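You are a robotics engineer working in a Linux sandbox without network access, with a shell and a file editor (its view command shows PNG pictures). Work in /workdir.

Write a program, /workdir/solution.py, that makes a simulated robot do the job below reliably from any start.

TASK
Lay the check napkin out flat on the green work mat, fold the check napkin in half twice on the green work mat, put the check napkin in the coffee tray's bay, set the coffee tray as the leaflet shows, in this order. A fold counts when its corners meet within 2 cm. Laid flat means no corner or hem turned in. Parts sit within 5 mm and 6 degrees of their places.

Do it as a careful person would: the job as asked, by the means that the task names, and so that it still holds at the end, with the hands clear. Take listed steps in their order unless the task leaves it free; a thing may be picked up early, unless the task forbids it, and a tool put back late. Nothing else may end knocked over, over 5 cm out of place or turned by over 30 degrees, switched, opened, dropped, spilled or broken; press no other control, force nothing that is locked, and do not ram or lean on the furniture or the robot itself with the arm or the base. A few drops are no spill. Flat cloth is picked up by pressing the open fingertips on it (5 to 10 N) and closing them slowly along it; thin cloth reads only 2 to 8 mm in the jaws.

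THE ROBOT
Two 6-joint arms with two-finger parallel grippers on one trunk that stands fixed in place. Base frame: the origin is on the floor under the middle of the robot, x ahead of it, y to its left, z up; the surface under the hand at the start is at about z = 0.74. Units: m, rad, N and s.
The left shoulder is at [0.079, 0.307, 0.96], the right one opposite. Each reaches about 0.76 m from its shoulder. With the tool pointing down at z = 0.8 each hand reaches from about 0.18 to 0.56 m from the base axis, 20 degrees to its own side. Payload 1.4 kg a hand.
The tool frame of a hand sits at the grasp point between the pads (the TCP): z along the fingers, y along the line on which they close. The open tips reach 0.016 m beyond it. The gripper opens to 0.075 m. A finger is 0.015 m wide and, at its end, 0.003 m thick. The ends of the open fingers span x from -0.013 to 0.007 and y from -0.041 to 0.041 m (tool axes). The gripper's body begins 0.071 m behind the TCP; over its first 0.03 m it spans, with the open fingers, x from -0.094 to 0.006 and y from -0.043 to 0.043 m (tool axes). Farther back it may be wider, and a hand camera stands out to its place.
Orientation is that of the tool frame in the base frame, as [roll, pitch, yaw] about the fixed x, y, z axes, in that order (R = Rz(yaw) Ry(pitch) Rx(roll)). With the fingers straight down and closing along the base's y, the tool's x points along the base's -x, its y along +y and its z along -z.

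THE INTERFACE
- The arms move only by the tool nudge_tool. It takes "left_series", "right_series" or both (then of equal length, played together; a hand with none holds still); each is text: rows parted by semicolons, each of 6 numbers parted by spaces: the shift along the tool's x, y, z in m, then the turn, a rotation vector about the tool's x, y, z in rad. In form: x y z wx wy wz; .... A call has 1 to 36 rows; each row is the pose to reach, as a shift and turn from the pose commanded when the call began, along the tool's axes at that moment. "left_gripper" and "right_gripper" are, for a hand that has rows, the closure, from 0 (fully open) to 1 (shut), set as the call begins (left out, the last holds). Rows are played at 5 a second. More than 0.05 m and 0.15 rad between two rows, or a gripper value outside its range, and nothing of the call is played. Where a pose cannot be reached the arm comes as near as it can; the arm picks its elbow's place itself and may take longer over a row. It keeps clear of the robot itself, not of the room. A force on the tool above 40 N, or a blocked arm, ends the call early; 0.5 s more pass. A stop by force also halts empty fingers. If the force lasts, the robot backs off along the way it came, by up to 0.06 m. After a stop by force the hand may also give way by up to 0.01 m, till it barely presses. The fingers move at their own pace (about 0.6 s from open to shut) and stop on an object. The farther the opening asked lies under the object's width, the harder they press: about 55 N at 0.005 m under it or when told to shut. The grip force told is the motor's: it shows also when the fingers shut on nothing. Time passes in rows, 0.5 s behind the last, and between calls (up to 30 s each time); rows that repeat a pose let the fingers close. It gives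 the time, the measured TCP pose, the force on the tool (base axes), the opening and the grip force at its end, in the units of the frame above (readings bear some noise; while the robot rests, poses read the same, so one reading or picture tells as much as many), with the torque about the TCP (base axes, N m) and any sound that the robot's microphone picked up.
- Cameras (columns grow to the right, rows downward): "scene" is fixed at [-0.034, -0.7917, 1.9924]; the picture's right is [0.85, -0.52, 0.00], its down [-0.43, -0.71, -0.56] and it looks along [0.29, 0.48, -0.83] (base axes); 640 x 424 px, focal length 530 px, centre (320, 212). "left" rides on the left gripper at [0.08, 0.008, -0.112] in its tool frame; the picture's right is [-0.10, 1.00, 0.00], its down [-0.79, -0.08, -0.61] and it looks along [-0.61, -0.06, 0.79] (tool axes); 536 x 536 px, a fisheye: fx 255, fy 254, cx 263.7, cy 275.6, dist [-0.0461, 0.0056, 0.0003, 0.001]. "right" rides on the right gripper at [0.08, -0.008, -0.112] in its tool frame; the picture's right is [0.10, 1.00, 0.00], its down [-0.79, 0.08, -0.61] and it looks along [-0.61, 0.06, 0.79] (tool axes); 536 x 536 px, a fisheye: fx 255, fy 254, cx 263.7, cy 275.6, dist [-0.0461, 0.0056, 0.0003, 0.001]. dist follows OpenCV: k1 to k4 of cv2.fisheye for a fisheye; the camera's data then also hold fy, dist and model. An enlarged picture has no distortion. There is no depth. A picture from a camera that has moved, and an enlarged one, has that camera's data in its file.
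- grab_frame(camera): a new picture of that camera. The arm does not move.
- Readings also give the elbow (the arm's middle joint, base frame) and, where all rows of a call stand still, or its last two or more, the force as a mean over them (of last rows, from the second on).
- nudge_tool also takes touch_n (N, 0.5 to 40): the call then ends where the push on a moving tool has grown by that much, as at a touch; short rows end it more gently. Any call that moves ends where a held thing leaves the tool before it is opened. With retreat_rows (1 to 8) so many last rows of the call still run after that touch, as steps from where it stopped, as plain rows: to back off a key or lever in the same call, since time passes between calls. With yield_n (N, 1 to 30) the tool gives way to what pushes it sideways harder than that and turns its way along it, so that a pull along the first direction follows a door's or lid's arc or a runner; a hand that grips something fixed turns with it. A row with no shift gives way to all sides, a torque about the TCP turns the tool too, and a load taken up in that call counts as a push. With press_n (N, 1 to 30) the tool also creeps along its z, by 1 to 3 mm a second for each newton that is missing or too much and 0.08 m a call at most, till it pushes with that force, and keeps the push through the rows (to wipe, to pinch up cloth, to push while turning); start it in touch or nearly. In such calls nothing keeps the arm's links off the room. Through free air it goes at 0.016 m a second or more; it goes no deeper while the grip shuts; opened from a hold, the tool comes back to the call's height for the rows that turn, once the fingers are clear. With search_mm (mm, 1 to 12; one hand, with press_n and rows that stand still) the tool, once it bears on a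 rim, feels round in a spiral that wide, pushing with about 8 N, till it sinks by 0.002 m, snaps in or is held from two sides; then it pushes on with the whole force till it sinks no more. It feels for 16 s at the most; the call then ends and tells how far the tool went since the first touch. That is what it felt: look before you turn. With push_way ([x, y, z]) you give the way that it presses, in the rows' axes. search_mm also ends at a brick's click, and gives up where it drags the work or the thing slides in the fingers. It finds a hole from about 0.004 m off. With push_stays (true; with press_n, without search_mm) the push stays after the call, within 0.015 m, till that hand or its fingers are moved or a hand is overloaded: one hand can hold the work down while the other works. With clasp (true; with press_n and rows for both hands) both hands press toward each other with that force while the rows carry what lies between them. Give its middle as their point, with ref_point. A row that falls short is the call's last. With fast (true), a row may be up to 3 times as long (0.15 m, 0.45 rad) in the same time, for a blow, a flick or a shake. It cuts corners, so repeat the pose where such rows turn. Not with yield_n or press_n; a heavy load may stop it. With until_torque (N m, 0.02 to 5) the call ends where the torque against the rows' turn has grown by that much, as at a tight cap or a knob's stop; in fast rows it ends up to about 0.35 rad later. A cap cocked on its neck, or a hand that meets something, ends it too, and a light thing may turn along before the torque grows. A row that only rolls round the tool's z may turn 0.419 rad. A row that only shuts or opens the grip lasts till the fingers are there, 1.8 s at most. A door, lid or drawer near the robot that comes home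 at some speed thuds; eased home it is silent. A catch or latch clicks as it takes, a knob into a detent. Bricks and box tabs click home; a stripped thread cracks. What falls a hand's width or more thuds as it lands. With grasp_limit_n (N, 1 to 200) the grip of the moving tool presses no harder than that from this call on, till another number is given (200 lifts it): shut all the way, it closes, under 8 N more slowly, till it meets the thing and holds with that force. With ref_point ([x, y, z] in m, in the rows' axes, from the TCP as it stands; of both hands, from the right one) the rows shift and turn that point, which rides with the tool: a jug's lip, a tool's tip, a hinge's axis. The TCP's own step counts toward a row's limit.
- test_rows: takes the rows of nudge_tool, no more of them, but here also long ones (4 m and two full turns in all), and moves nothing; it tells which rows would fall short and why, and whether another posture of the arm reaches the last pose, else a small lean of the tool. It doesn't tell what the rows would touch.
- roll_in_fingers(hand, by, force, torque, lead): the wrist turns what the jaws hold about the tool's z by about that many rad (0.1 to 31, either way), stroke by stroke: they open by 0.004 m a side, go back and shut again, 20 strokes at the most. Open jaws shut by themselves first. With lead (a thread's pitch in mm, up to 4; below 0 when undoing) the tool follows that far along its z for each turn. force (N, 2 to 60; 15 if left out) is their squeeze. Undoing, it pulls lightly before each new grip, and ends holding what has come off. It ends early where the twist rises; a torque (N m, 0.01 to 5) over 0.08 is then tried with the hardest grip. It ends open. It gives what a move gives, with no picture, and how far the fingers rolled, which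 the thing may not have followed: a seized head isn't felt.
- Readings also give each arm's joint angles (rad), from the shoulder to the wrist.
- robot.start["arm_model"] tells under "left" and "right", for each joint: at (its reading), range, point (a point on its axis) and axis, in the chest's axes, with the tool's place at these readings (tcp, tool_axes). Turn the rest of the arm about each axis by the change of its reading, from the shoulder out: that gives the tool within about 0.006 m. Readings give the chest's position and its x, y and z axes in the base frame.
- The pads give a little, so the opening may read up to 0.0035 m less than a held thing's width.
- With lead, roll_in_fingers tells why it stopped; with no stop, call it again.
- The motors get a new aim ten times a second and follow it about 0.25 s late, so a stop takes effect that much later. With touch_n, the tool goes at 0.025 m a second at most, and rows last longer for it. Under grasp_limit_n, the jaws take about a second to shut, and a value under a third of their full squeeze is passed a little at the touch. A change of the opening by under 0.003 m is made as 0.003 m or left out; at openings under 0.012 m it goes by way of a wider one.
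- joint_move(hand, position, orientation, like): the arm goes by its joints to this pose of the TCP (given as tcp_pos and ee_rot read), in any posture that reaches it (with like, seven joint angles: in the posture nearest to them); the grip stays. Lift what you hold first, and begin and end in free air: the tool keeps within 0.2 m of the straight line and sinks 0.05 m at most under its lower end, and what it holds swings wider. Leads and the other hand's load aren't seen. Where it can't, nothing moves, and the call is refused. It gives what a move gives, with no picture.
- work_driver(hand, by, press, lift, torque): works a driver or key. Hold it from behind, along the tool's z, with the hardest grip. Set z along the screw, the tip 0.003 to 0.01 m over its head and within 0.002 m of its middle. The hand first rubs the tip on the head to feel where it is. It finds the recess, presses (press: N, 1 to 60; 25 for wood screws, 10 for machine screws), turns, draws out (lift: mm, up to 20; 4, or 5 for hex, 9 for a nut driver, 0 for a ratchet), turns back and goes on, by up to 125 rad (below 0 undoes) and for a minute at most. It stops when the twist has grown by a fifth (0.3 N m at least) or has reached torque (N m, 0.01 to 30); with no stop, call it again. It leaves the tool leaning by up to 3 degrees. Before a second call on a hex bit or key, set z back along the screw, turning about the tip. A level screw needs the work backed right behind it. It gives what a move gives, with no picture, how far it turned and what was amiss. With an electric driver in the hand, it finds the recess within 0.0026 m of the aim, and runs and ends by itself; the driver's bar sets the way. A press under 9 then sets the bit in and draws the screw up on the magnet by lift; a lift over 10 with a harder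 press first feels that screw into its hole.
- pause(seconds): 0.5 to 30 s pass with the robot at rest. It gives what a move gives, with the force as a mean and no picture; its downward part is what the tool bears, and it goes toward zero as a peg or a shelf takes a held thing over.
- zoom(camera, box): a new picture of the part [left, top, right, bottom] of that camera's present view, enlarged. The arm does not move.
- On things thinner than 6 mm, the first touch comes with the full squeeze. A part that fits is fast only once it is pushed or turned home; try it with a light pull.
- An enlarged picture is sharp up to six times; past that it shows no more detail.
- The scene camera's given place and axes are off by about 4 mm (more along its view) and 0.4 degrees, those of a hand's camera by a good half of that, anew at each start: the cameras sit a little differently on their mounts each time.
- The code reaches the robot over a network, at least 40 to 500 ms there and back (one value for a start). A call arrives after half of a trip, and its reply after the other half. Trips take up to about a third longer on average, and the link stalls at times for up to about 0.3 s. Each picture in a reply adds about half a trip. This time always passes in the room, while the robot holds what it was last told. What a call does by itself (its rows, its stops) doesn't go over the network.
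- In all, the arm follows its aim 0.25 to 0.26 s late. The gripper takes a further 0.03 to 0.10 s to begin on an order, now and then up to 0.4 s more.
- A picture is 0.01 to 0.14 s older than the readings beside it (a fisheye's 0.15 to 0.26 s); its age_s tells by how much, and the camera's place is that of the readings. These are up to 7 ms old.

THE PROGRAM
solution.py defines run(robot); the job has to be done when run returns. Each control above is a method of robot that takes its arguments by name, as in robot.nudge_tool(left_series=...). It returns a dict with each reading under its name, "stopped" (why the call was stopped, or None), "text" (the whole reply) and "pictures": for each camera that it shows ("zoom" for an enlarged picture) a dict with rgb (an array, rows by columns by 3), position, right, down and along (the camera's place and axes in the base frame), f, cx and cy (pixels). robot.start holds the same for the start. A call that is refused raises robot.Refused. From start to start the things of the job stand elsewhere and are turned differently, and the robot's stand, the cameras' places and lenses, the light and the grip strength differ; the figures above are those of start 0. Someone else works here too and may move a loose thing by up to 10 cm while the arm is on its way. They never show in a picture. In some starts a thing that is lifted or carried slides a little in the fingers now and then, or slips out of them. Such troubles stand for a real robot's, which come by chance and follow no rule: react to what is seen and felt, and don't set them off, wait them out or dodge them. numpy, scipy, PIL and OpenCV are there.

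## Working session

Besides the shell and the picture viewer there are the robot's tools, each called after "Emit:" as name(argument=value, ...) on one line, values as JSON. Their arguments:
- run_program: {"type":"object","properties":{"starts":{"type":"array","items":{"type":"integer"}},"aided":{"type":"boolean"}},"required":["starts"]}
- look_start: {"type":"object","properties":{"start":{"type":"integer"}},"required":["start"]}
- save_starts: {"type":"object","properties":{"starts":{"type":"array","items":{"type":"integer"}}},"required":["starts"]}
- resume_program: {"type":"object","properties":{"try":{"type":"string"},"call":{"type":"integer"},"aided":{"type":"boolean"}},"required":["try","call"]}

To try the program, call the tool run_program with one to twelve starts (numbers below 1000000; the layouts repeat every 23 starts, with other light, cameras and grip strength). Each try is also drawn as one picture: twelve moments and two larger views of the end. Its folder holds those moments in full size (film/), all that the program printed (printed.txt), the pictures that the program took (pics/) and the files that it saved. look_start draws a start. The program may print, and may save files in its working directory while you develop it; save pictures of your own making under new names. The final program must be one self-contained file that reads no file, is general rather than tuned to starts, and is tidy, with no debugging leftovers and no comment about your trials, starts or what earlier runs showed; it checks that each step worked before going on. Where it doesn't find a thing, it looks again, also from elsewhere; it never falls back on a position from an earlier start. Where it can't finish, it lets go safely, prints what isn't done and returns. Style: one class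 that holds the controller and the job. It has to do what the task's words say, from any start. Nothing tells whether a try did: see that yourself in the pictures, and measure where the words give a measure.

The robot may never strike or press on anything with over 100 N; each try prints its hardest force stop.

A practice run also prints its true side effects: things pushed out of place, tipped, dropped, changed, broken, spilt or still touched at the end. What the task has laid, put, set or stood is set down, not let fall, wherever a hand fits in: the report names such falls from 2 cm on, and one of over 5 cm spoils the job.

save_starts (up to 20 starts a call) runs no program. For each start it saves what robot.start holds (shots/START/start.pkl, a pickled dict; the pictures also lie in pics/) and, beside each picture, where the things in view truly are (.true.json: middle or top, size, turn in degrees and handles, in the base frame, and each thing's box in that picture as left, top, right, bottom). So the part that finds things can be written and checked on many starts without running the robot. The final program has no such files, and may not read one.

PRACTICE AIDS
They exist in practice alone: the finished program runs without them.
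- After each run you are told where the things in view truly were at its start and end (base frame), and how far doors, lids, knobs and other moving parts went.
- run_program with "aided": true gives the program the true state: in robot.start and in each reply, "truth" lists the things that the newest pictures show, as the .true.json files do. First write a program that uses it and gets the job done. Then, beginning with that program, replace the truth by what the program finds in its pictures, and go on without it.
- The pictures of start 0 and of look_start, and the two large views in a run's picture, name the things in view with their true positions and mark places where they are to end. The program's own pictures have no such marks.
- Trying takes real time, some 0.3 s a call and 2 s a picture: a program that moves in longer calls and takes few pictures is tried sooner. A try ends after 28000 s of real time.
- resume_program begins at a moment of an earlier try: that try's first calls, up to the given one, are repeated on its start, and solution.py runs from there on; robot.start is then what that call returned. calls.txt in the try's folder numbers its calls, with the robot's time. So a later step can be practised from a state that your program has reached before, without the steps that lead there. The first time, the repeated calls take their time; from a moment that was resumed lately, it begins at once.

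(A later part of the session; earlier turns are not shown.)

View /workdir/v/a.png

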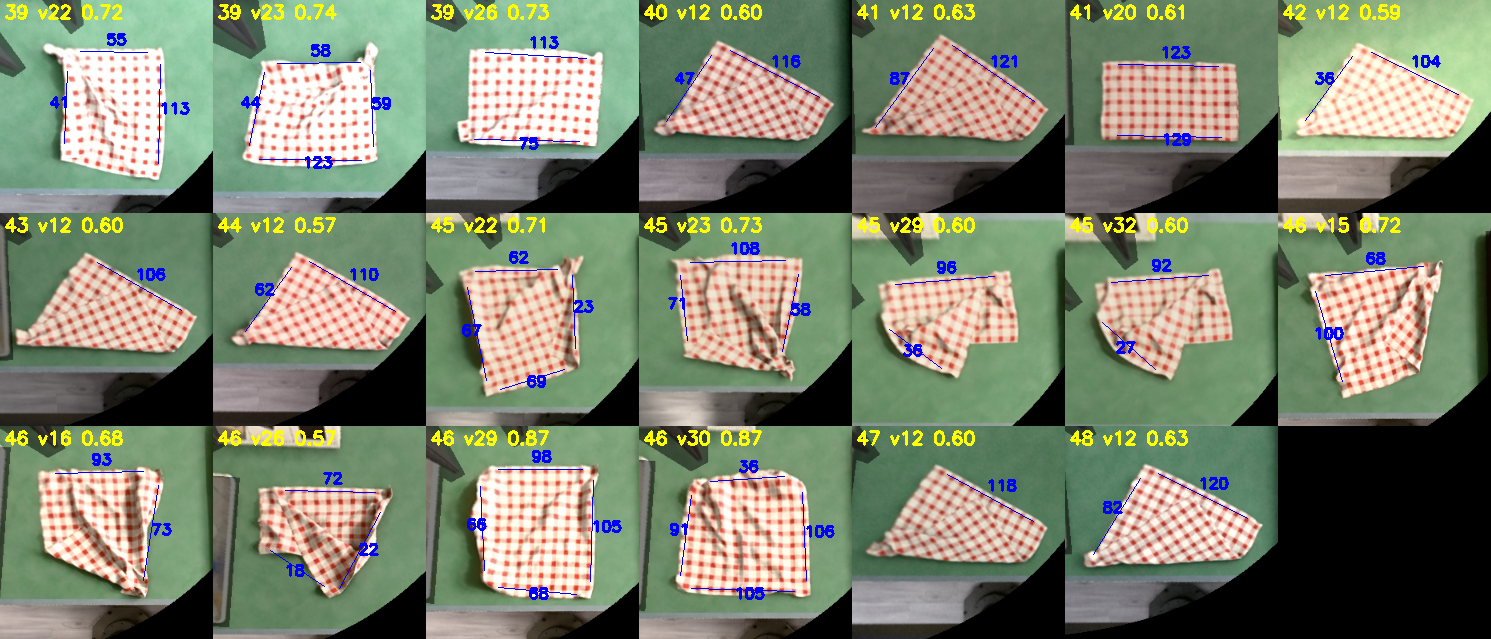

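```bash
cd /workdir && cat src/m_parts.py; cat src/c_tray.py | sed -n 1,30p; grep -n "^def " src/b_geom.py src/c_tray.py src/e_parts.py
```

```text
    # ------------------------------------------------------------ setting the crockery

    def set_parts(self, tray=None):
        """Kind and foot of the parts that stand in the coffee tray."""
        return [(kind, seat_of(self.tray if tray is None else tray, kind, hole)) for kind, hole in SETTING[:self.done]]

    def room_for_hand(self, tips, axes, opening, parts):
        """How far the left hand stays from parts, the trunk and the leaflet, in rows of poses."""
        balls = hand_balls(opening)
        points = tips[:, None] + balls[:, :3] @ axes.transpose(0, 2, 1)
        leaflet = 0.19 + 0.2 * (points[..., 2] - TABLE) - unplaced(self.crockery, points)[..., 0]
        walls = (np.minimum(points[..., 0] - TRUNK + 0.015, leaflet) - balls[:, 3]).min(1)
        return np.minimum(walls, room_among(parts, points, balls[:, 3]))

    def plan_grip(self, kind, foot, seat, others):
        """The lean in which to handle a part, and the headings in which to take and to set it."""
        arm, width = self.arms["left"], PARTS[kind]["width"]
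        leans, turns = np.arange(0, 46, 5), np.arange(-100, 101, 10)
        merits, headings = [], []
        for place, opening in ((foot, width + TAKE_GAP), (seat, width + SET_GAP)):
            headings.append(heading_of(place[:2] - self.shoulder("left")) + turns)
            poses = [gripping(kind, place, heading, lean) for lean in leans for heading in headings[-1]]
            tips, axes = map(np.array, zip(*poses))
            reached = inverse(arm, tips - 0.01 * UP, axes)[1] & inverse(arm, at_height(tips, TABLE + 0.155), axes)[1]
            room = self.room_for_hand(tips, axes, opening, [part for part in others if length(part[1][:2] - place[:2]) > 0.01])
            merit = np.where(reached & (room > 0.001), np.log(np.clip(room, 0.001, 0.014)), -np.inf)
            merits.append(merit.reshape(len(leans), -1) - 0.003 * np.abs(turns))
        total = merits[0].max(1) + merits[1].max(1) - 0.012 * leans
        best = total.argmax()
        if np.isinf(total[best]):
            raise Trouble(f"the hand can't get at the {kind}")
        self.pr("PLAN", kind, leans[best], [(round(h[m[best].argmax()]), turns[m[best].argmax()], round(1000 * np.exp(m[best].max() + 0.003 * abs(turns[m[best].argmax()])))) for h, m in zip(headings, merits)])
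        return leans[best], *(heading[merit[best].argmax()] for heading, merit in zip(headings, merits))

    def survey_parts(self):
        """Kind and foot of the parts that are still to be set; of two alike, the plainer one first."""
        hand, kinds, views = "left", [kind for kind, _ in SETTING[self.done:]], []
        places = placed(self.crockery, grid((-0.03, 0), CROCKERY_HALF + [0.04, 0.09], 0.003))
        for *place, z, turn in ((-0.03, 0, 0.17, 0), (-0.09, -0.1, 0.17, 25), (-0.03, 0.1, 0.17, -25),
                                (0.04, -0.06, 0.19, 15), (-0.1, 0, 0.22, 0)):
            place = placed(self.crockery, place)
            stance = self.stance(hand, place, [(self.crockery[2] + turn, 0)], (TABLE + z,))
            if not stance:
                continue
            self.travel({hand: standing(place, z, *stance), "right": self.parked("right")},
                        opening={hand: JAW}, hold=1)
            views.append(self.look(hand))
            self.sight_tray(views[-1])
            if len(views) > 1:
                found = find_parts(list(map(self.calibrated, views)), self.crockery, kinds, places,
                                   ~within(self.tray, TRAY_HALF + 0.015, places), self.set_parts())
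                self.found(found)
                if min(score for score, _, _ in found) > 0.5:
                    break
        return [(kind, foot) for score, kind, foot in found if score > 0.35]

    def carried(self, offset):
        """Where a point is that rides with the left hand."""
        tip, axes = self.pose("left")
        return tip + axes @ offset

    def approach(self, target, axes, offset, within):
        """Bring a point that rides with the left hand down to a target. Each joint turns one way
        only, so that friction holds the arm back alike on the further way down."""
        hand, arm = "left", self.arms["left"]
        tip = target - axes @ offset + max(0, self.goal[hand][0][2] - self.pose(hand)[0][2]) * UP
        self.move({hand: (tip + 0.018 * UP, axes)}, pace=0.02)
        for _ in range(4):
            joints, reached = inverse(arm, tip + np.outer((0.018, 0.008, 0), UP), [axes] * 3)
            if not reached.all():
                raise Trouble("a pose is out of reach")
            lag = np.sign(joints[2] - joints[0]) * FRICTION_LAG
            self.play({hand: list(joints[[0, 0, 0, 1, 2]] + np.outer((-1.5, -1.5, 0.5, 1, 1), lag))})
            arm.update(joints=joints[2], lag=lag)
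            self.goal[hand] = tip, axes
            miss = self.carried(offset) - target
            self.pr("APPR", (1000 * miss).round(1))
            if length(miss * [1, 1, 0.4]) < within:
                return
            tip = tip - 0.8 * miss

    def sink(self, level, depth, axes, offset):
        """Lower the part in the jaws from an approach into a hole, pressing lightly. Where it comes
        to bear, rub it to and fro till it drops in. Gives how far above the hole's floor it stays."""
        hand = "left"
        floor = self.goal[hand][0] + (level - self.carried(offset)[2]) * UP
        for step in np.arange(depth - 0.005, -0.006, -0.004):
            self.move({hand: (floor + step * UP, axes)}, pace=0.005)
            for radius, turn, leeway in ((0.007, 0, 0.001), (0.011, 45, 0.003), (0, 0, 0.003)):
                height = self.carried(offset)[2] - level
                self.pr("STEP %.0f %.1f" % (1000 * step, 1000 * height), self.reply["left_contact_force"])
                if height < max(step + 0.0032, leeway):
                    break
                if not radius:
                    return height
                strokes = radius * way(heading_of(axes[:, 1]) + turn + np.array([0, 180, 90, 270]))
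                self.move({hand: [(floor + np.r_[stroke, step], axes) for stroke in (*strokes, (0, 0))]}, pace=0.005)
        return height

    def holds(self, kind):
        return abs(self.width("left") - PARTS[kind]["width"] + 0.001) < 0.005

    def take_part(self, kind, foot, heading, lean, others):
        """Look closely at a part and grip it. Gives the way from the fingertips to its foot, in
        the tool's axes."""
        hand = "left"
        tip, axes = gripping(kind, foot, heading, lean)
        self.travel({hand: (at_height(tip, foot[2] + height_of(kind) + 0.018), axes)},
                    opening={hand: PARTS[kind]["width"] + TAKE_GAP}, pace=0.035, hold=1)
        view, near = self.look(hand), grid(foot, 0.016, 0.002)
        ahead = [part for part in others if length(part[1] - view["position"]) < length(foot - view["position"])]
        score, _, foot = find_parts([view], self.crockery, [kind], near, True, ahead)[0]
        if score < (0.45 if kind == "tumbler" else 0.3):
            raise Trouble(f"the {kind} has moved")
        foot = refine_part(view, kind, foot, covered(view, ahead, 0))
        self.note("close %.2f" % score, kind, foot)
        tip, axes = gripping(kind, foot, heading, lean)
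        self.move({hand: (at_height(tip, self.goal[hand][0][2]), axes)})
        self.approach(tip, axes, np.zeros(3), within=0.0025)
        self.jaws({hand: 0}, grasp_limit_n=GRIP_FORCE)
        self.pr("GRIP", kind, self.width(hand))
        if not self.holds(kind):
            raise Trouble(f"the {kind} isn't in the jaws")
        self.goal[hand] = tip, axes = self.pose(hand)
        return (foot - tip) @ axes * [1, 0, 1]

    def carry_part(self, kind, offset, seat, heading, others):
        """Carry the part in the jaws over a seat, as low as the others and the arm's sag allow."""
        hand = "left"
        tip, axes = self.goal[hand]
        foot = tip + axes @ offset
        shares = np.linspace(0, 1, 25)
        turned = about_z(shares * wrap(heading - heading_of(axes[:, 1]) + 90)) @ axes
        ring = at_height(radius_of(kind) * way(np.arange(0, 360, 20)), 0.0)
        for z in np.arange(max(seat[2], BAY_FLOOR) + 0.027, TABLE + 0.1, 0.005):
            feet = at_height(foot + shares[:, None] * (seat - foot), z)
            tips = feet - turned @ offset
            room = np.minimum(room_among(others, feet[:, None] + ring, 0),
                              self.room_for_hand(tips, turned, self.width(hand), others))
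            if room.min() > max(0.009, min(0.013, room[0], room[-1]) - 0.001):
                break
        self.pr("CARRY", kind, round(z - TABLE, 3), room.min().round(3))
        poses = list(zip(tips + SAG * UP, turned))
        self.move({hand: poses[0]}, pace=0.015)
        self.move({hand: poses[3::3]}, pace=0.03, hold=1)
        if not self.holds(kind):
            raise Trouble(f"the {kind} has slipped")

    def sight_seat(self, kind, hole, offset, resting_at=None):
        """Where the left hand's camera sees the seat of the part in the jaws, and the way from the
        fingertips to the part's foot; that is measured anew if the foot rests at a known height."""
        view = self.look("left")
        tip, axes = view["hand"]
        parts = self.set_parts() + [(kind, tip + axes @ offset)]
        leeway = np.array([0.012, 0.012, 0.03, 0.008, 0.008, 0.004])
        change, _, share, miss = fit_cork(view, self.tray, tip, leeway, parts)
        if share < 0.4 or miss > 0.5:
            raise Trouble("the coffee tray has moved")
        seat, turn = seat_of(self.tray, kind, hole), rotation(change[:3])
        seen = tip + (seat - change[3:] - tip) @ turn
        self.pr("SEAT", kind, "share %.2f miss %.2f" % (share, miss), (1000 * (seen - seat)).round(1), np.degrees(change[:3]).round(1))
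        self.note("held", kind, tip + axes @ offset - seen)
        if resting_at:
            fitted = shifted(view, change, tip)
            foot = at_height(tip + change[3:] + turn @ axes @ offset, resting_at)
            if kind != "lid":       # on its pot, it shows too little outline
                foot = refine_part(fitted, kind, foot, hole_edges(fitted, self.tray))
            self.pr("REST", (1000 * (foot - seat)).round(1), (1000 * ((foot - tip - change[3:]) @ turn @ axes - offset)).round(1))
            offset = (foot - tip - change[3:]) @ turn @ axes
        return seen, offset

    def seat_part(self, kind, hole, offset, others):
        """Lower the part in the jaws into its seat. If it stays too high, it has missed the hole
        or slid in the fingers: rest it on the hole's rim, measure it there and try again."""
        hand, depth = "left", PLUG if kind == "lid" else CORK_TOP - BAY_FLOOR
        axes = self.goal[hand][1]
        seat, offset = self.sight_seat(kind, hole, offset)
        for tries_left in (2, 1, 0):
            self.approach(seat + (depth + 0.007) * UP, axes, offset, within=0.0013)
            height = self.sink(seat[2], depth, axes, offset)
            self.note("down", kind, self.carried(offset) - seat)
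            if height < 0.003:
                return
            tip = seat - axes @ offset
            over = tip + (height + depth + 0.008) * UP
            self.move({hand: (over, axes)}, pace=0.01)
            if tries_left:
                sides = np.outer((-0.009, 0.009), axes[:, 1])
                aside = sides[self.room_for_hand(tip + sides, np.array([axes] * 2), self.width(hand), others).argmax()]
                self.approach(seat + aside + (height + depth + 0.005) * UP, axes, offset, within=0.002)
                rest = self.goal[hand][0] - (height + 0.01) * UP
                self.move({hand: (rest, axes)}, pace=0.005)
                seat, offset = self.sight_seat(kind, hole, offset, seat_of(self.tray, kind, hole)[2] + depth)
                self.move({hand: self.raised(hand, self.pose(hand)[0][2] + 0.015)})
        raise Trouble(f"the {kind} doesn't go into its place")

    def set_part(self):
        """Do the leaflet's next step. A part that can't be set is put back."""
        hand, (kind, hole) = "left", SETTING[self.done]
        loose = self.survey_parts()
        foot = next((foot for found, foot in loose if found == kind), None)
        if foot is None:
            raise Trouble(f"the {kind} isn't found")
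        others = [part for part in loose if part[1] is not foot] + self.set_parts()
        seat = seat_of(self.tray, kind, hole)
        lean, take, put = self.plan_grip(kind, foot, seat, others)
        offset = None
        try:
            offset = self.take_part(kind, foot, take, lean, others)
            self.carry_part(kind, offset, seat, put, others)
            self.seat_part(kind, hole, offset, [part for part in others if length(part[1][:2] - seat[:2]) > 0.01])
            self.done += 1
        except Trouble as trouble:
            self.pr("FAILED", trouble)
            if offset is not None and self.holds(kind):
                self.carry_part(kind, offset, foot, take, others)
                axes = self.goal[hand][1]
                self.move({hand: (foot - 0.003 * UP - axes @ offset, axes)}, pace=0.01)
            raise
        finally:
            self.jaws({hand: PARTS[kind]["width"] + SET_GAP})
            self.move({hand: self.raised(hand)}, pace=0.025, hold=1)
        self.snap_set(kind)

    def set_the_tray(self):
        """Bring the coffee tray beside the crockery and go through the leaflet's steps."""
        for _ in range(len(SETTING) + 8):
            try:
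                self.slide_tray(self.beside, within=0.05 if self.done else 0.02)
                self.set_part()
            except Trouble as trouble:
                self.pr("FAILED", trouble)
                self.withdraw()
            if self.done == len(SETTING):
                return
            self.save("p%d" % self.done)
        raise Trouble("the coffee tray can't be set")

# ---------------------------------------------------------------- finding the trays and the mat

def cork_pattern(own):
    """One on the cork and zero in its holes and round it, with the cork's middle as origin."""
    near, far, half = CORK_SPAN
    x, y = own[..., 0] + (near + far) / 2, own[..., 1]
    beyond = np.maximum(np.maximum(near - x, x - far), np.abs(y) - half)
    value = beyond < 0
    for hole_x, hole_y, radius in HOLES.values():
        value &= np.hypot(x - hole_x, y - hole_y) > 0.9 * radius
    return np.where(beyond < 0.016, value, np.nan)


def cork_outline():
    """Points on the holes' rims and on the cork's sides, and the way off the cork at each."""
    near, far, half = CORK_SPAN
    ring, run = way(np.arange(0, 360, 12)), np.linspace(-0.85, 0.85, 18)[:, None]
    middle, halves = np.array([(near + far) / 2, 0]), np.array([(far - near) / 2, half])
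    points = [np.array(hole[:2]) + hole[2] * ring for hole in HOLES.values()]
    points += [middle + halves * (way(side) + run * way(side + 90)) for side in (0, 90, 180, 270)]
    return np.vstack(points), np.vstack([-ring] * len(HOLES) + [way(np.repeat([0, 90, 180, 270], len(run)))])


def corkness(rgb):
    return np.clip(rgb[..., 0] - 0.6 * rgb[..., 2], 0, None)


def search_cork(view, middle, half, headings):
    """Score and rough pose of the coffee tray near a place."""
src/b_geom.py:4:def rotation(vector):
src/b_geom.py:8:def rotation_vector(matrix):
src/b_geom.py:12:def about_z(degrees):
src/b_geom.py:16:def length(vector):
src/b_geom.py:20:def unit(vector):
src/b_geom.py:24:def way(degrees):
src/b_geom.py:29:def heading_of(vector):
src/b_geom.py:33:def wrap(degrees):
src/b_geom.py:37:def at_height(place, z):
src/b_geom.py:42:def placed(pose, points):
src/b_geom.py:47:def unplaced(pose, points):
src/b_geom.py:52:def pointing(heading, lean=0.0, tilt=0.0):
src/b_geom.py:58:def standing(place, z, heading, lean=0.0, tilt=0.0):
src/b_geom.py:64:def forward(arm, joints):
src/b_geom.py:78:def true_pose(arm, joints, error):
src/b_geom.py:85:def inverse(arm, tips, axes):
src/b_geom.py:107:def leaning_inverse(arm, tips, axes):
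src/b_geom.py:125:def project(view, points):
src/b_geom.py:139:def sample(image, pixels):
src/b_geom.py:143:def shifted(view, change, pivot):
src/b_geom.py:150:def grid(middle, half, cell):
src/b_geom.py:156:def from_above(view, places, z):
src/b_geom.py:162:def tints(rgb):
src/b_geom.py:168:def best_match(image, places, pattern, half, headings, margin):
src/b_geom.py:189:def edge_profiles(image, view, points, outward, reach):
src/c_tray.py:4:def cork_pattern(own):
src/c_tray.py:15:def cork_outline():
src/c_tray.py:25:def corkness(rgb):
src/c_tray.py:29:def search_cork(view, middle, half, headings):
src/c_tray.py:38:def fit_cork(view, tray, pivot, leeway, parts=()):
src/c_tray.py:75:def greenness(rgb):
src/c_tray.py:80:def crockery_pattern(own):
src/c_tray.py:85:def survey_mat(views, tray):
src/e_parts.py:5:def height_of(kind):
src/e_parts.py:9:def radius_of(kind):
src/e_parts.py:13:def shades(view):
src/e_parts.py:19:def values_at(image, pixels):
src/e_parts.py:24:def covered(view, parts, margin=0.002):
src/e_parts.py:37:def part_edges(kind, eye, feet):
src/e_parts.py:54:def across_edges(view, image, kind, feet, step):
src/e_parts.py:62:def against_white(view, crockery):
src/e_parts.py:71:def ramp(values, *knots):
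src/e_parts.py:76:def has_colour(kind, values):
src/e_parts.py:87:def likeness(view, image, kind, feet):
src/e_parts.py:107:def find_parts(views, crockery, kinds, places, allowed, others=()):
src/e_parts.py:132:def refine_part(view, kind, foot, masked):
src/e_parts.py:143:def hole_edges(view, tray):
src/e_parts.py:153:def seat_of(tray, kind, hole):
src/e_parts.py:158:def gripping(kind, foot, heading, lean):
src/e_parts.py:164:def hand_balls(opening):
src/e_parts.py:172:def room_among(parts, points, radii):
```

```bash
cd /workdir && grep -n -B8 -A3 "blocked" runs/101_start45/log.txt | cut -c1-170 | head -30; grep -n "^MAT" runs/101_start45/log.txt; sed -n 85,124p src/b_geom.py; sed -n 160,167p src/b_geom.py; grep -A3 "^ *4[0-9]" runs/101_start45/calls.txt | sed -n 1,3p | cut -c1-200
```

```text
82-  hang<spread_by_tips c45 t 77.3 154 l [0.449 0.158 1.083] err [ 1. -1. -2.] F [1.5, -1.3, 1.3] w 0.002 57.6
83-  hang<spread_by_tips c45 t 77.3 154 r [ 0.447 -0.159  1.083] err [-1. -0. -2.] F [1.4, 0.8, 1.7] w 0.002 57.7
84-  hang<spread_by_tips c46 t 78.3 158 l [0.447 0.163 1.082] err [-1. -1. -3.] F [1.4, -1.1, 1.4] w 0.002 58.0
85-  hang<spread_by_tips c46 t 78.3 158 r [ 0.448 -0.164  1.084] err [ 0.  1. -1.] F [3.2, 1.9, 1.4] w 0.002 57.9
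86-  hang<spread_by_tips c47 t 79.4 161 l [0.446 0.168 1.083] err [-1. -2. -2.] F [3.0, -1.7, 2.4] w 0.002 58.4
87-  hang<spread_by_tips c47 t 79.4 161 r [ 0.448 -0.17   1.084] err [ 0.  0. -1.] F [2.6, 1.7, 2.2] w 0.002 57.7
88-SPAN 0.34106242295687567 0.33848372081960465
89-NAP hang [[0.456, 0.19, 1.056], [0.464, 0.077, 0.889], [0.445, -0.219, 1.019], [0.465, -0.065, 0.944]] 0.15 1.106
90:TROUBLE stopped in row 10 (left hand): the arm was blocked; the commanded pose is now the measured one []
91-  lay<spread_by_tips c48 t 82.8 172 l [0.651 0.166 0.95 ] err [0. 0. 0.] F [3.5, -0.7, -0.9] w 0.002 58.0
92-  lay<spread_by_tips c48 t 82.8 172 r [ 0.657 -0.165  0.995] err [0. 0. 0.] F [1.2, 0.4, 0.5] w 0.002 58.0
93:FAILED stopped in row 10 (left hand): the arm was blocked; the commanded pose is now the measured one
94-  attempt<release_napkin c49 t 86.4 185 l [0.454 0.163 0.779] err [ 9. -3.  9.] F [-1.0, 0.3, 1.1] w 0.002 57.8
95-  attempt<release_napkin c49 t 86.4 185 r [ 0.448 -0.164  0.769] err [-2.  1. -1.] F [0.1, 0.9, 1.5] w 0.002 58.3
96-  jaws<let_go c50 t 87.7 189 l [0.454 0.164 0.776] err [ 9. -2.  6.] F [-0.1, 0.7, 0.0] w 0.04 0.1
23:MAT 0.2625 [0.49 0.39 0.  ] 0.8390966
def inverse(arm, tips, axes):
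    """Joint angles for rows of poses, and which of them the arm reaches with room to spare."""
    tips, axes = np.reshape(tips, (-1, 3)), np.reshape(axes, (-1, 3, 3))
    bearing = heading_of(tips - arm["point"][0])
    joints = np.tile([0, 0.5, 1.5, 0.8, 1.57, 0], (len(tips), 1))
    joints[:, 0] = np.radians(bearing) * arm["axis"][0, 2]
    roll = np.radians(wrap(heading_of(axes[:, :, 1]) - 90 - bearing))
    joints[:, 5] = -np.clip(roll, -2, 2) * np.sign(arm["axis"][5] @ arm["axes"][:, 2])
    weight = np.array([1, 1, 1, 0.2, 0.2, 0.2])
    for _ in range(14):
        tip, now, jacobian = true_pose(arm, joints, arm["error"])
        miss = np.c_[tips - tip, rotation_vector(axes @ now.transpose(0, 2, 1))] * weight
        if length(miss).max() < 3e-5:
            break
        jacobian = jacobian * weight
        normal = jacobian @ jacobian.transpose(0, 2, 1) + 1e-5 * np.eye(6)
        step = np.linalg.solve(normal, jacobian @ miss[..., None])[..., 0]
        step *= np.minimum(1, 0.5 / (np.abs(step).max(1, keepdims=True) + 1e-9))
        joints = np.clip(joints + step, arm["low"], arm["high"])
    return joints, length(miss) < 4e-4


def leaning_inverse(arm, tips, axes):
    """As inverse, but the tool leans away from the shoulder as far as each pose needs."""
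    joints, reached = inverse(arm, tips, axes)
    short = np.flatnonzero(~reached)
    if len(short):
        angles = np.radians(np.arange(3, 76, 3))
        across = unit(np.cross(tips[short] - arm["point"][0], UP))
        leans = rotation((across[:, None] * angles[:, None]).reshape(-1, 3))
        found, good = inverse(arm, np.repeat(tips[short], len(angles), 0),
                              leans @ np.repeat(axes[short], len(angles), 0))
        good = good.reshape(len(short), -1)
        joints[short] = found.reshape(len(short), -1, 6)[np.arange(len(short)), good.argmax(1)]
        reached[short] = good.any(1)
    return joints, reached


# ---------------------------------------------------------------- pictures



def tints(rgb):
    """Red and blue against green, as logarithms: they change little with the light's strength."""
    logs = np.log(rgb.astype(np.float32) + 8)
    return logs[..., 0] - logs[..., 1], logs[..., 2] - logs[..., 1]


40 72.1 s nudge_tool
41 73.1 s nudge_tool
42 74.1 s nudge_tool
```

```bash
cd /workdir && ls && wc -l src/*.py && cat mk.sh && cat src/a_head.py src/b_geom.py
```

```text
__pycache__
big.py
cal.pkl
core0.py
core1.py
crockviews.json
cz.py
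e.py
e10.py
e11.py
e2.py
e3.py
e4.py
e5.py
e6.py
e7.py
e8.py
e9.py
e_carry.py
e_carry2.py
e_carry3.py
e_cloth.py
e_parts_exp.py
edges.json
ex.py
ex2.py
ex3.py
ex4.py
kin.py
lib.py
log.txt
lr.sh
mk.sh
mont.py
pics
pl.py
res.sh
runs
seq.py
shots
show.py
snaps.py
solution.py
src
src_bak1
src_bak2
src_bak3
src_bak4
src_bak5
src_bak6
src_bak7
src_bak8
src_bak9
start0
t1.py
t10.py
t11.py
t12.py
t13.py
t14.py
t15.py
t16.py
t17.py
t18.py
t19.py
t2.py
t20.py
t21.py
t22.py
t23.py
t24.py
t25.py
t26.py
t27.py
t28.py
t3.py
t4.py
t40.py
t41.py
t42.py
t43.py
t44.py
t45.py
t46.py
t47.py
t48.py
t49.py
t5.py
t50.py
t51.py
t52.py
t53.py
t54.py
t55.py
t56.py
t57.py
t58.py
t6.py
t60.py
t61.py
t62.py
t63.py
t64.py
t65.py
t66.py
t67.py
t68.py
t7.py
t70.py
t71.py
t72.py
t8.py
t9.py
tops.py
v
vis.py
vs.py
    76 src/a_head.py
   197 src/b_geom.py
    95 src/c_tray.py
   224 src/d_napkin.py
   118 src/dev.py
   178 src/e_parts.py
   426 src/k_motion.py
   443 src/l_cloth.py
   238 src/m_parts.py
  1995 total
#!/bin/bash
# usage: mk.sh experiment.py
cat src/?_*.py | sed '/^def run(robot)/,$d' > solution.py; cat src/dev.py $1 >> solution.py; python3 -m py_compile solution.py
"""Lay a napkin flat, fold it twice, put it in the coffee tray's bay and set the tray.

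Lengths are in metres. Headings and leans given as plain numbers are in degrees. A hand's pose
is (place of the fingertips, tool axes), both in the base frame and corrected by the calibration.
"""
from itertools import permutations, product

import cv2
import numpy as np
from scipy.ndimage import binary_fill_holes, map_coordinates
from scipy.optimize import least_squares
from scipy.spatial.transform import Rotation

HANDS = ("left", "right")
SIDE = {"left": 1, "right": -1}
UP = np.array([0.0, 0.0, 1.0])
TABLE = 0.74
CLEAR = TABLE + 0.115           # fingertips at this height pass over everything on the mat
MAT_DEPTH = 0.51

# The arms.
TIP = 0.016                     # from the TCP to the fingertips
JAW = 0.075
JOINTS = [0, 1, 3, 4, 5, 6]     # the readings also list a joint that never moves
STIFFNESS = np.array([80.0, 80.0, 80.0, 10.0, 10.0, 10.0])
FRICTION_LAG = np.array([0.004, 0.013, 0.010, 0.008, 0.005, 0.007])
# Balls (x, y, z, radius) that cover a hand, from the fingertips and in the tool's axes.
BULK = np.array([[-0.015, 0, -0.04, 0.028], [-0.065, 0, -0.085, 0.035], [-0.044, 0, -0.1, 0.055],
                 [-0.06, 0.035, -0.11, 0.035], [-0.06, -0.035, -0.11, 0.035], [-0.044, 0, -0.16, 0.045],
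                 [-0.044, 0, -0.21, 0.055], [0.08, 0, -0.128, 0.028]])
TRUNK = 0.172                   # the hands keep ahead of this x
# How far off an arm may be: its joints, its fingertips at the home pose, its camera's mount.
ARM_SPREAD = np.array([0.008, 0.012, 0.016, 0.05, 0.025, 0.04] + [0.003] * 6)

# The coffee tray, in its own frame: x from its middle toward the cork insert.
TRAY_HALF = np.array([0.215, 0.125])
BAY = -0.095
BAY_FLOOR = TABLE + 0.006
CORK_TOP = TABLE + 0.018
RIM = np.array([0.2115, 0.1215])   # from the middle to the rim's crest
CORK_SPAN = (0.020, 0.209, 0.119)
HOLES = {"far left": (0.155, 0.075, 0.023), "far middle": (0.155, 0.0, 0.028),
         "far right": (0.155, -0.075, 0.023), "near left": (0.065, 0.075, 0.026),
         "near middle": (0.065, 0.0, 0.022), "near right": (0.065, -0.075, 0.026)}

# The crockery. A part's profile lists (height, radius) from its foot to its top. The pads
# take it at the height of its grip, where it has its width.
CROCKERY_HALF = np.array([0.18, 0.095])
CROCKERY_FLOOR = TABLE + 0.005
PARTS = {
    "beaker": {"profile": [(0.002, 0.0242), (0.052, 0.0255)], "mouth": 0.0228, "grip": 0.038, "width": 0.05},
    "lid": {"profile": [(0.005, 0.0265), (0.01, 0.0268)], "mouth": 0, "grip": 0.023, "width": 0.015},
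    "pot": {"profile": [(0.002, 0.0262), (0.05, 0.027)], "mouth": 0.0243, "grip": 0.037, "width": 0.054},
    "pourer": {"profile": [(0.002, 0.0203), (0.042, 0.021), (0.066, 0.0175)], "mouth": 0.0143,
               "grip": 0.036, "width": 0.042},
    "tumbler": {"profile": [(0.002, 0.0208), (0.075, 0.0225)], "mouth": 0, "grip": 0.045, "width": 0.044},
}
MOUTH_POINTS = 24
KNOB = 0.028                    # the lid's height with its knob
PLUG = 0.005                    # how far the lid sinks into the pot
LID_SEAT = 0.043                # and how high above the pot's foot it then lies
TAKE_GAP = 0.02                 # how much wider than a part the jaws are as they come down on it
SET_GAP = 0.011                 # and as they leave it
GRIP_FORCE = 35
SAG = 0.012                     # how far an arm may sink under a part's weight
# The leaflet's steps.
SETTING = [("tumbler", "far right"), ("tumbler", "far left"), ("pot", "far middle"), ("lid", "far middle"),
           ("beaker", "near right"), ("beaker", "near left"), ("pourer", "near middle")]

NAPKIN = 0.328
CHECK = 0.0296                  # the period of its pattern
PINCH = 0.04                    # the jaws' opening that takes up one layer
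STUB = 0.04                     # from a corner to a pinch on its hem; nearer, the corner curls
SCOOP = 0.054                   # the jaws' opening that takes all layers at an edge
PLEAT = 0.049                   # how much of the cloth they gather there
CELL = 0.002                    # of the maps in which it is measured

# ---------------------------------------------------------------- geometry

def rotation(vector):
    return Rotation.from_rotvec(vector).as_matrix()


def rotation_vector(matrix):
    return Rotation.from_matrix(matrix).as_rotvec()


def about_z(degrees):
    return rotation(np.multiply.outer(np.radians(degrees), UP))


def length(vector):
    return np.linalg.norm(vector, axis=-1)


def unit(vector):
    return vector / (length(vector)[..., None] + 1e-12)


def way(degrees):
    """The level unit vector with this heading."""
    return np.stack([np.cos(np.radians(degrees)), np.sin(np.radians(degrees))], -1)


def heading_of(vector):
    return np.degrees(np.arctan2(vector[..., 1], vector[..., 0]))


def wrap(degrees):
    return (degrees + 180) % 360 - 180


def at_height(place, z):
    place = np.asarray(place, float)[..., :2]
    return np.concatenate([place, np.zeros_like(place[..., :1]) + np.asarray(z)[..., None]], -1)


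def placed(pose, points):
    """Points of a thing's own frame in the base frame, for its pose (x, y, heading)."""
    return pose[:2] + np.asarray(points, float)[..., :2] @ about_z(pose[2])[:2, :2].T


def unplaced(pose, points):
    """Points of the base frame in a thing's own frame."""
    return (np.asarray(points, float)[..., :2] - pose[:2]) @ about_z(pose[2])[:2, :2]


def pointing(heading, lean=0.0, tilt=0.0):
    """Tool axes: fingers down and closing across the heading; the tips lean ahead and tilt left."""
    return (about_z(heading) @ rotation([np.radians(tilt), 0, 0]) @ rotation([0, -np.radians(lean), 0])
            @ np.diag([-1.0, 1.0, -1.0]))


def standing(place, z, heading, lean=0.0, tilt=0.0):
    """The pose in which the lowest edge of the fingertips stands z above the table at a place."""
    axes = pointing(heading, lean, tilt)
    return at_height(place, TABLE + z) - 0.005 * min(1, lean / 10) * axes[:, 0], axes


def forward(arm, joints):
    """TCP, tool axes, joint points and joint axes as the motors read them, for rows of angles."""
    turn = np.tile(np.eye(3), (len(joints), 1, 1))
    shift = np.zeros((len(joints), 3))
    points, axes = [], []
    for axis, point, angle in zip(arm["axis"], arm["point"], (joints - arm["at"]).T):
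        points.append(turn @ point + shift)
        axes.append(turn @ axis)
        step = rotation(angle[:, None] * axis)
        shift = shift + np.einsum("nij,nj->ni", turn, point - step @ point)
        turn = turn @ step
    return turn @ arm["tcp"] + shift, turn @ arm["axes"], np.stack(points, 1), np.stack(axes, 1)


def true_pose(arm, joints, error):
    """Fingertips, tool axes and Jacobian, given the joints' offsets and the arm's shift."""
    tcp, axes, points, joint_axes = forward(arm, joints + error[:6])
    tip = tcp + TIP * axes[:, :, 2]
    return tip + error[6:9], axes, np.concatenate([np.cross(joint_axes, tip[:, None] - points), joint_axes], 2)


def inverse(arm, tips, axes):
    """Joint angles for rows of poses, and which of them the arm reaches with room to spare."""
    tips, axes = np.reshape(tips, (-1, 3)), np.reshape(axes, (-1, 3, 3))
    bearing = heading_of(tips - arm["point"][0])
    joints = np.tile([0, 0.5, 1.5, 0.8, 1.57, 0], (len(tips), 1))
    joints[:, 0] = np.radians(bearing) * arm["axis"][0, 2]
    roll = np.radians(wrap(heading_of(axes[:, :, 1]) - 90 - bearing))
    joints[:, 5] = -np.clip(roll, -2, 2) * np.sign(arm["axis"][5] @ arm["axes"][:, 2])
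    weight = np.array([1, 1, 1, 0.2, 0.2, 0.2])
    for _ in range(14):
        tip, now, jacobian = true_pose(arm, joints, arm["error"])
        miss = np.c_[tips - tip, rotation_vector(axes @ now.transpose(0, 2, 1))] * weight
        if length(miss).max() < 3e-5:
            break
        jacobian = jacobian * weight
        normal = jacobian @ jacobian.transpose(0, 2, 1) + 1e-5 * np.eye(6)
        step = np.linalg.solve(normal, jacobian @ miss[..., None])[..., 0]
        step *= np.minimum(1, 0.5 / (np.abs(step).max(1, keepdims=True) + 1e-9))
        joints = np.clip(joints + step, arm["low"], arm["high"])
    return joints, length(miss) < 4e-4


def leaning_inverse(arm, tips, axes):
    """As inverse, but the tool leans away from the shoulder as far as each pose needs."""
    joints, reached = inverse(arm, tips, axes)
    short = np.flatnonzero(~reached)
    if len(short):
        angles = np.radians(np.arange(3, 76, 3))
        across = unit(np.cross(tips[short] - arm["point"][0], UP))
        leans = rotation((across[:, None] * angles[:, None]).reshape(-1, 3))
        found, good = inverse(arm, np.repeat(tips[short], len(angles), 0),
                              leans @ np.repeat(axes[short], len(angles), 0))
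        good = good.reshape(len(short), -1)
        joints[short] = found.reshape(len(short), -1, 6)[np.arange(len(short)), good.argmax(1)]
        reached[short] = good.any(1)
    return joints, reached


# ---------------------------------------------------------------- pictures

def project(view, points):
    """Pixels (column, row) of points; far outside the picture where the lens can't see them."""
    local = (np.asarray(points, float) - view["position"]) @ view["axes"].T
    radius = np.hypot(local[..., 0], local[..., 1]) + 1e-12
    angle = np.arctan2(radius, local[..., 2])
    if "dist" in view:
        spread = angle * np.polyval(np.r_[view["dist"][::-1], 1], angle ** 2)
        spread += 200 * np.maximum(spread - 0.97 * len(view["rgb"]) / 2 / view["f"], 0)
    else:
        spread = np.tan(np.minimum(angle, 1.5))
    focal = np.array([view["f"], view.get("fy", view["f"])])
    return local[..., :2] * (spread / radius)[..., None] * focal + [view["cx"], view["cy"]]


def sample(image, pixels):
    return map_coordinates(image, np.moveaxis(pixels, -1, 0)[::-1], order=1)


def shifted(view, change, pivot):
    """The view with its camera turned about the pivot by change[:3] and moved by change[3:]."""
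    turn = rotation(change[:3])
    return {**view, "axes": view["axes"] @ turn.T,
            "position": pivot + turn @ (view["position"] - pivot) + change[3:]}


def grid(middle, half, cell):
    """Level places round a middle; x grows with the row and y with the column."""
    xs, ys = (np.arange(-round(h / cell), round(h / cell) + 1) * cell for h in np.ones(2) * half)
    return np.stack(np.meshgrid(xs + middle[0], ys + middle[1], indexing="ij"), -1)


def from_above(view, places, z):
    """The colours that the view shows at a grid of places on one level; black where unseen."""
    pixels = project(view, at_height(places, z)).astype(np.float32)
    return cv2.remap(view["rgb"], pixels, None, cv2.INTER_LINEAR).astype(np.float32)


def tints(rgb):
    """Red and blue against green, as logarithms: they change little with the light's strength."""
    logs = np.log(rgb.astype(np.float32) + 8)
    return logs[..., 0] - logs[..., 1], logs[..., 2] - logs[..., 1]


def best_match(image, places, pattern, half, headings, margin):
    """Score and pose (x, y, heading) at which a pattern, a function of own places, fits best."""
    cell = places[1, 0, 0] - places[0, 0, 0]
    inside = ((places > places[0, 0] + margin) & (places < places[-1, -1] - margin)).all(-1)
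    own = grid((0, 0), half, cell)
    best = (-1.0, None)
    for heading in headings:
        value = pattern(own @ about_z(heading)[:2, :2])
        known = ~np.isnan(value)
        value = np.where(known, value - np.nanmean(value), 0).astype(np.float32)
        mask = known.astype(np.float32)
        total, squares, overlap = (cv2.filter2D(a, -1, b, borderType=cv2.BORDER_CONSTANT) for a, b
                                   in ((image, mask), (image ** 2, mask), (image, value)))
        spread = np.maximum(squares - total ** 2 / mask.sum(), 0.01 * mask.sum() * image.var())
        score = inside * overlap / np.sqrt(spread * (value ** 2).sum() + 1e-9)
        peak = np.unravel_index(score.argmax(), score.shape)
        if score[peak] > best[0]:
            best = (score[peak], np.r_[places[peak], heading])
    return best


def edge_profiles(image, view, points, outward, reach):
    """Each outline point's pixel, the picture's direction across it, and the values that way."""
    pixels = project(view, points)
    along = project(view, points + 1e-3 * np.cross(outward, UP)) - pixels
    across = unit(along[:, ::-1] * [1, -1])
    across *= np.sign(((project(view, points + 1e-3 * outward) - pixels) * across).sum(1))[:, None]
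    offsets = np.arange(-reach, reach + 0.01, 0.25)
    return pixels, across, offsets, sample(image, pixels[:, None] + offsets[:, None] * across[:, None])
```

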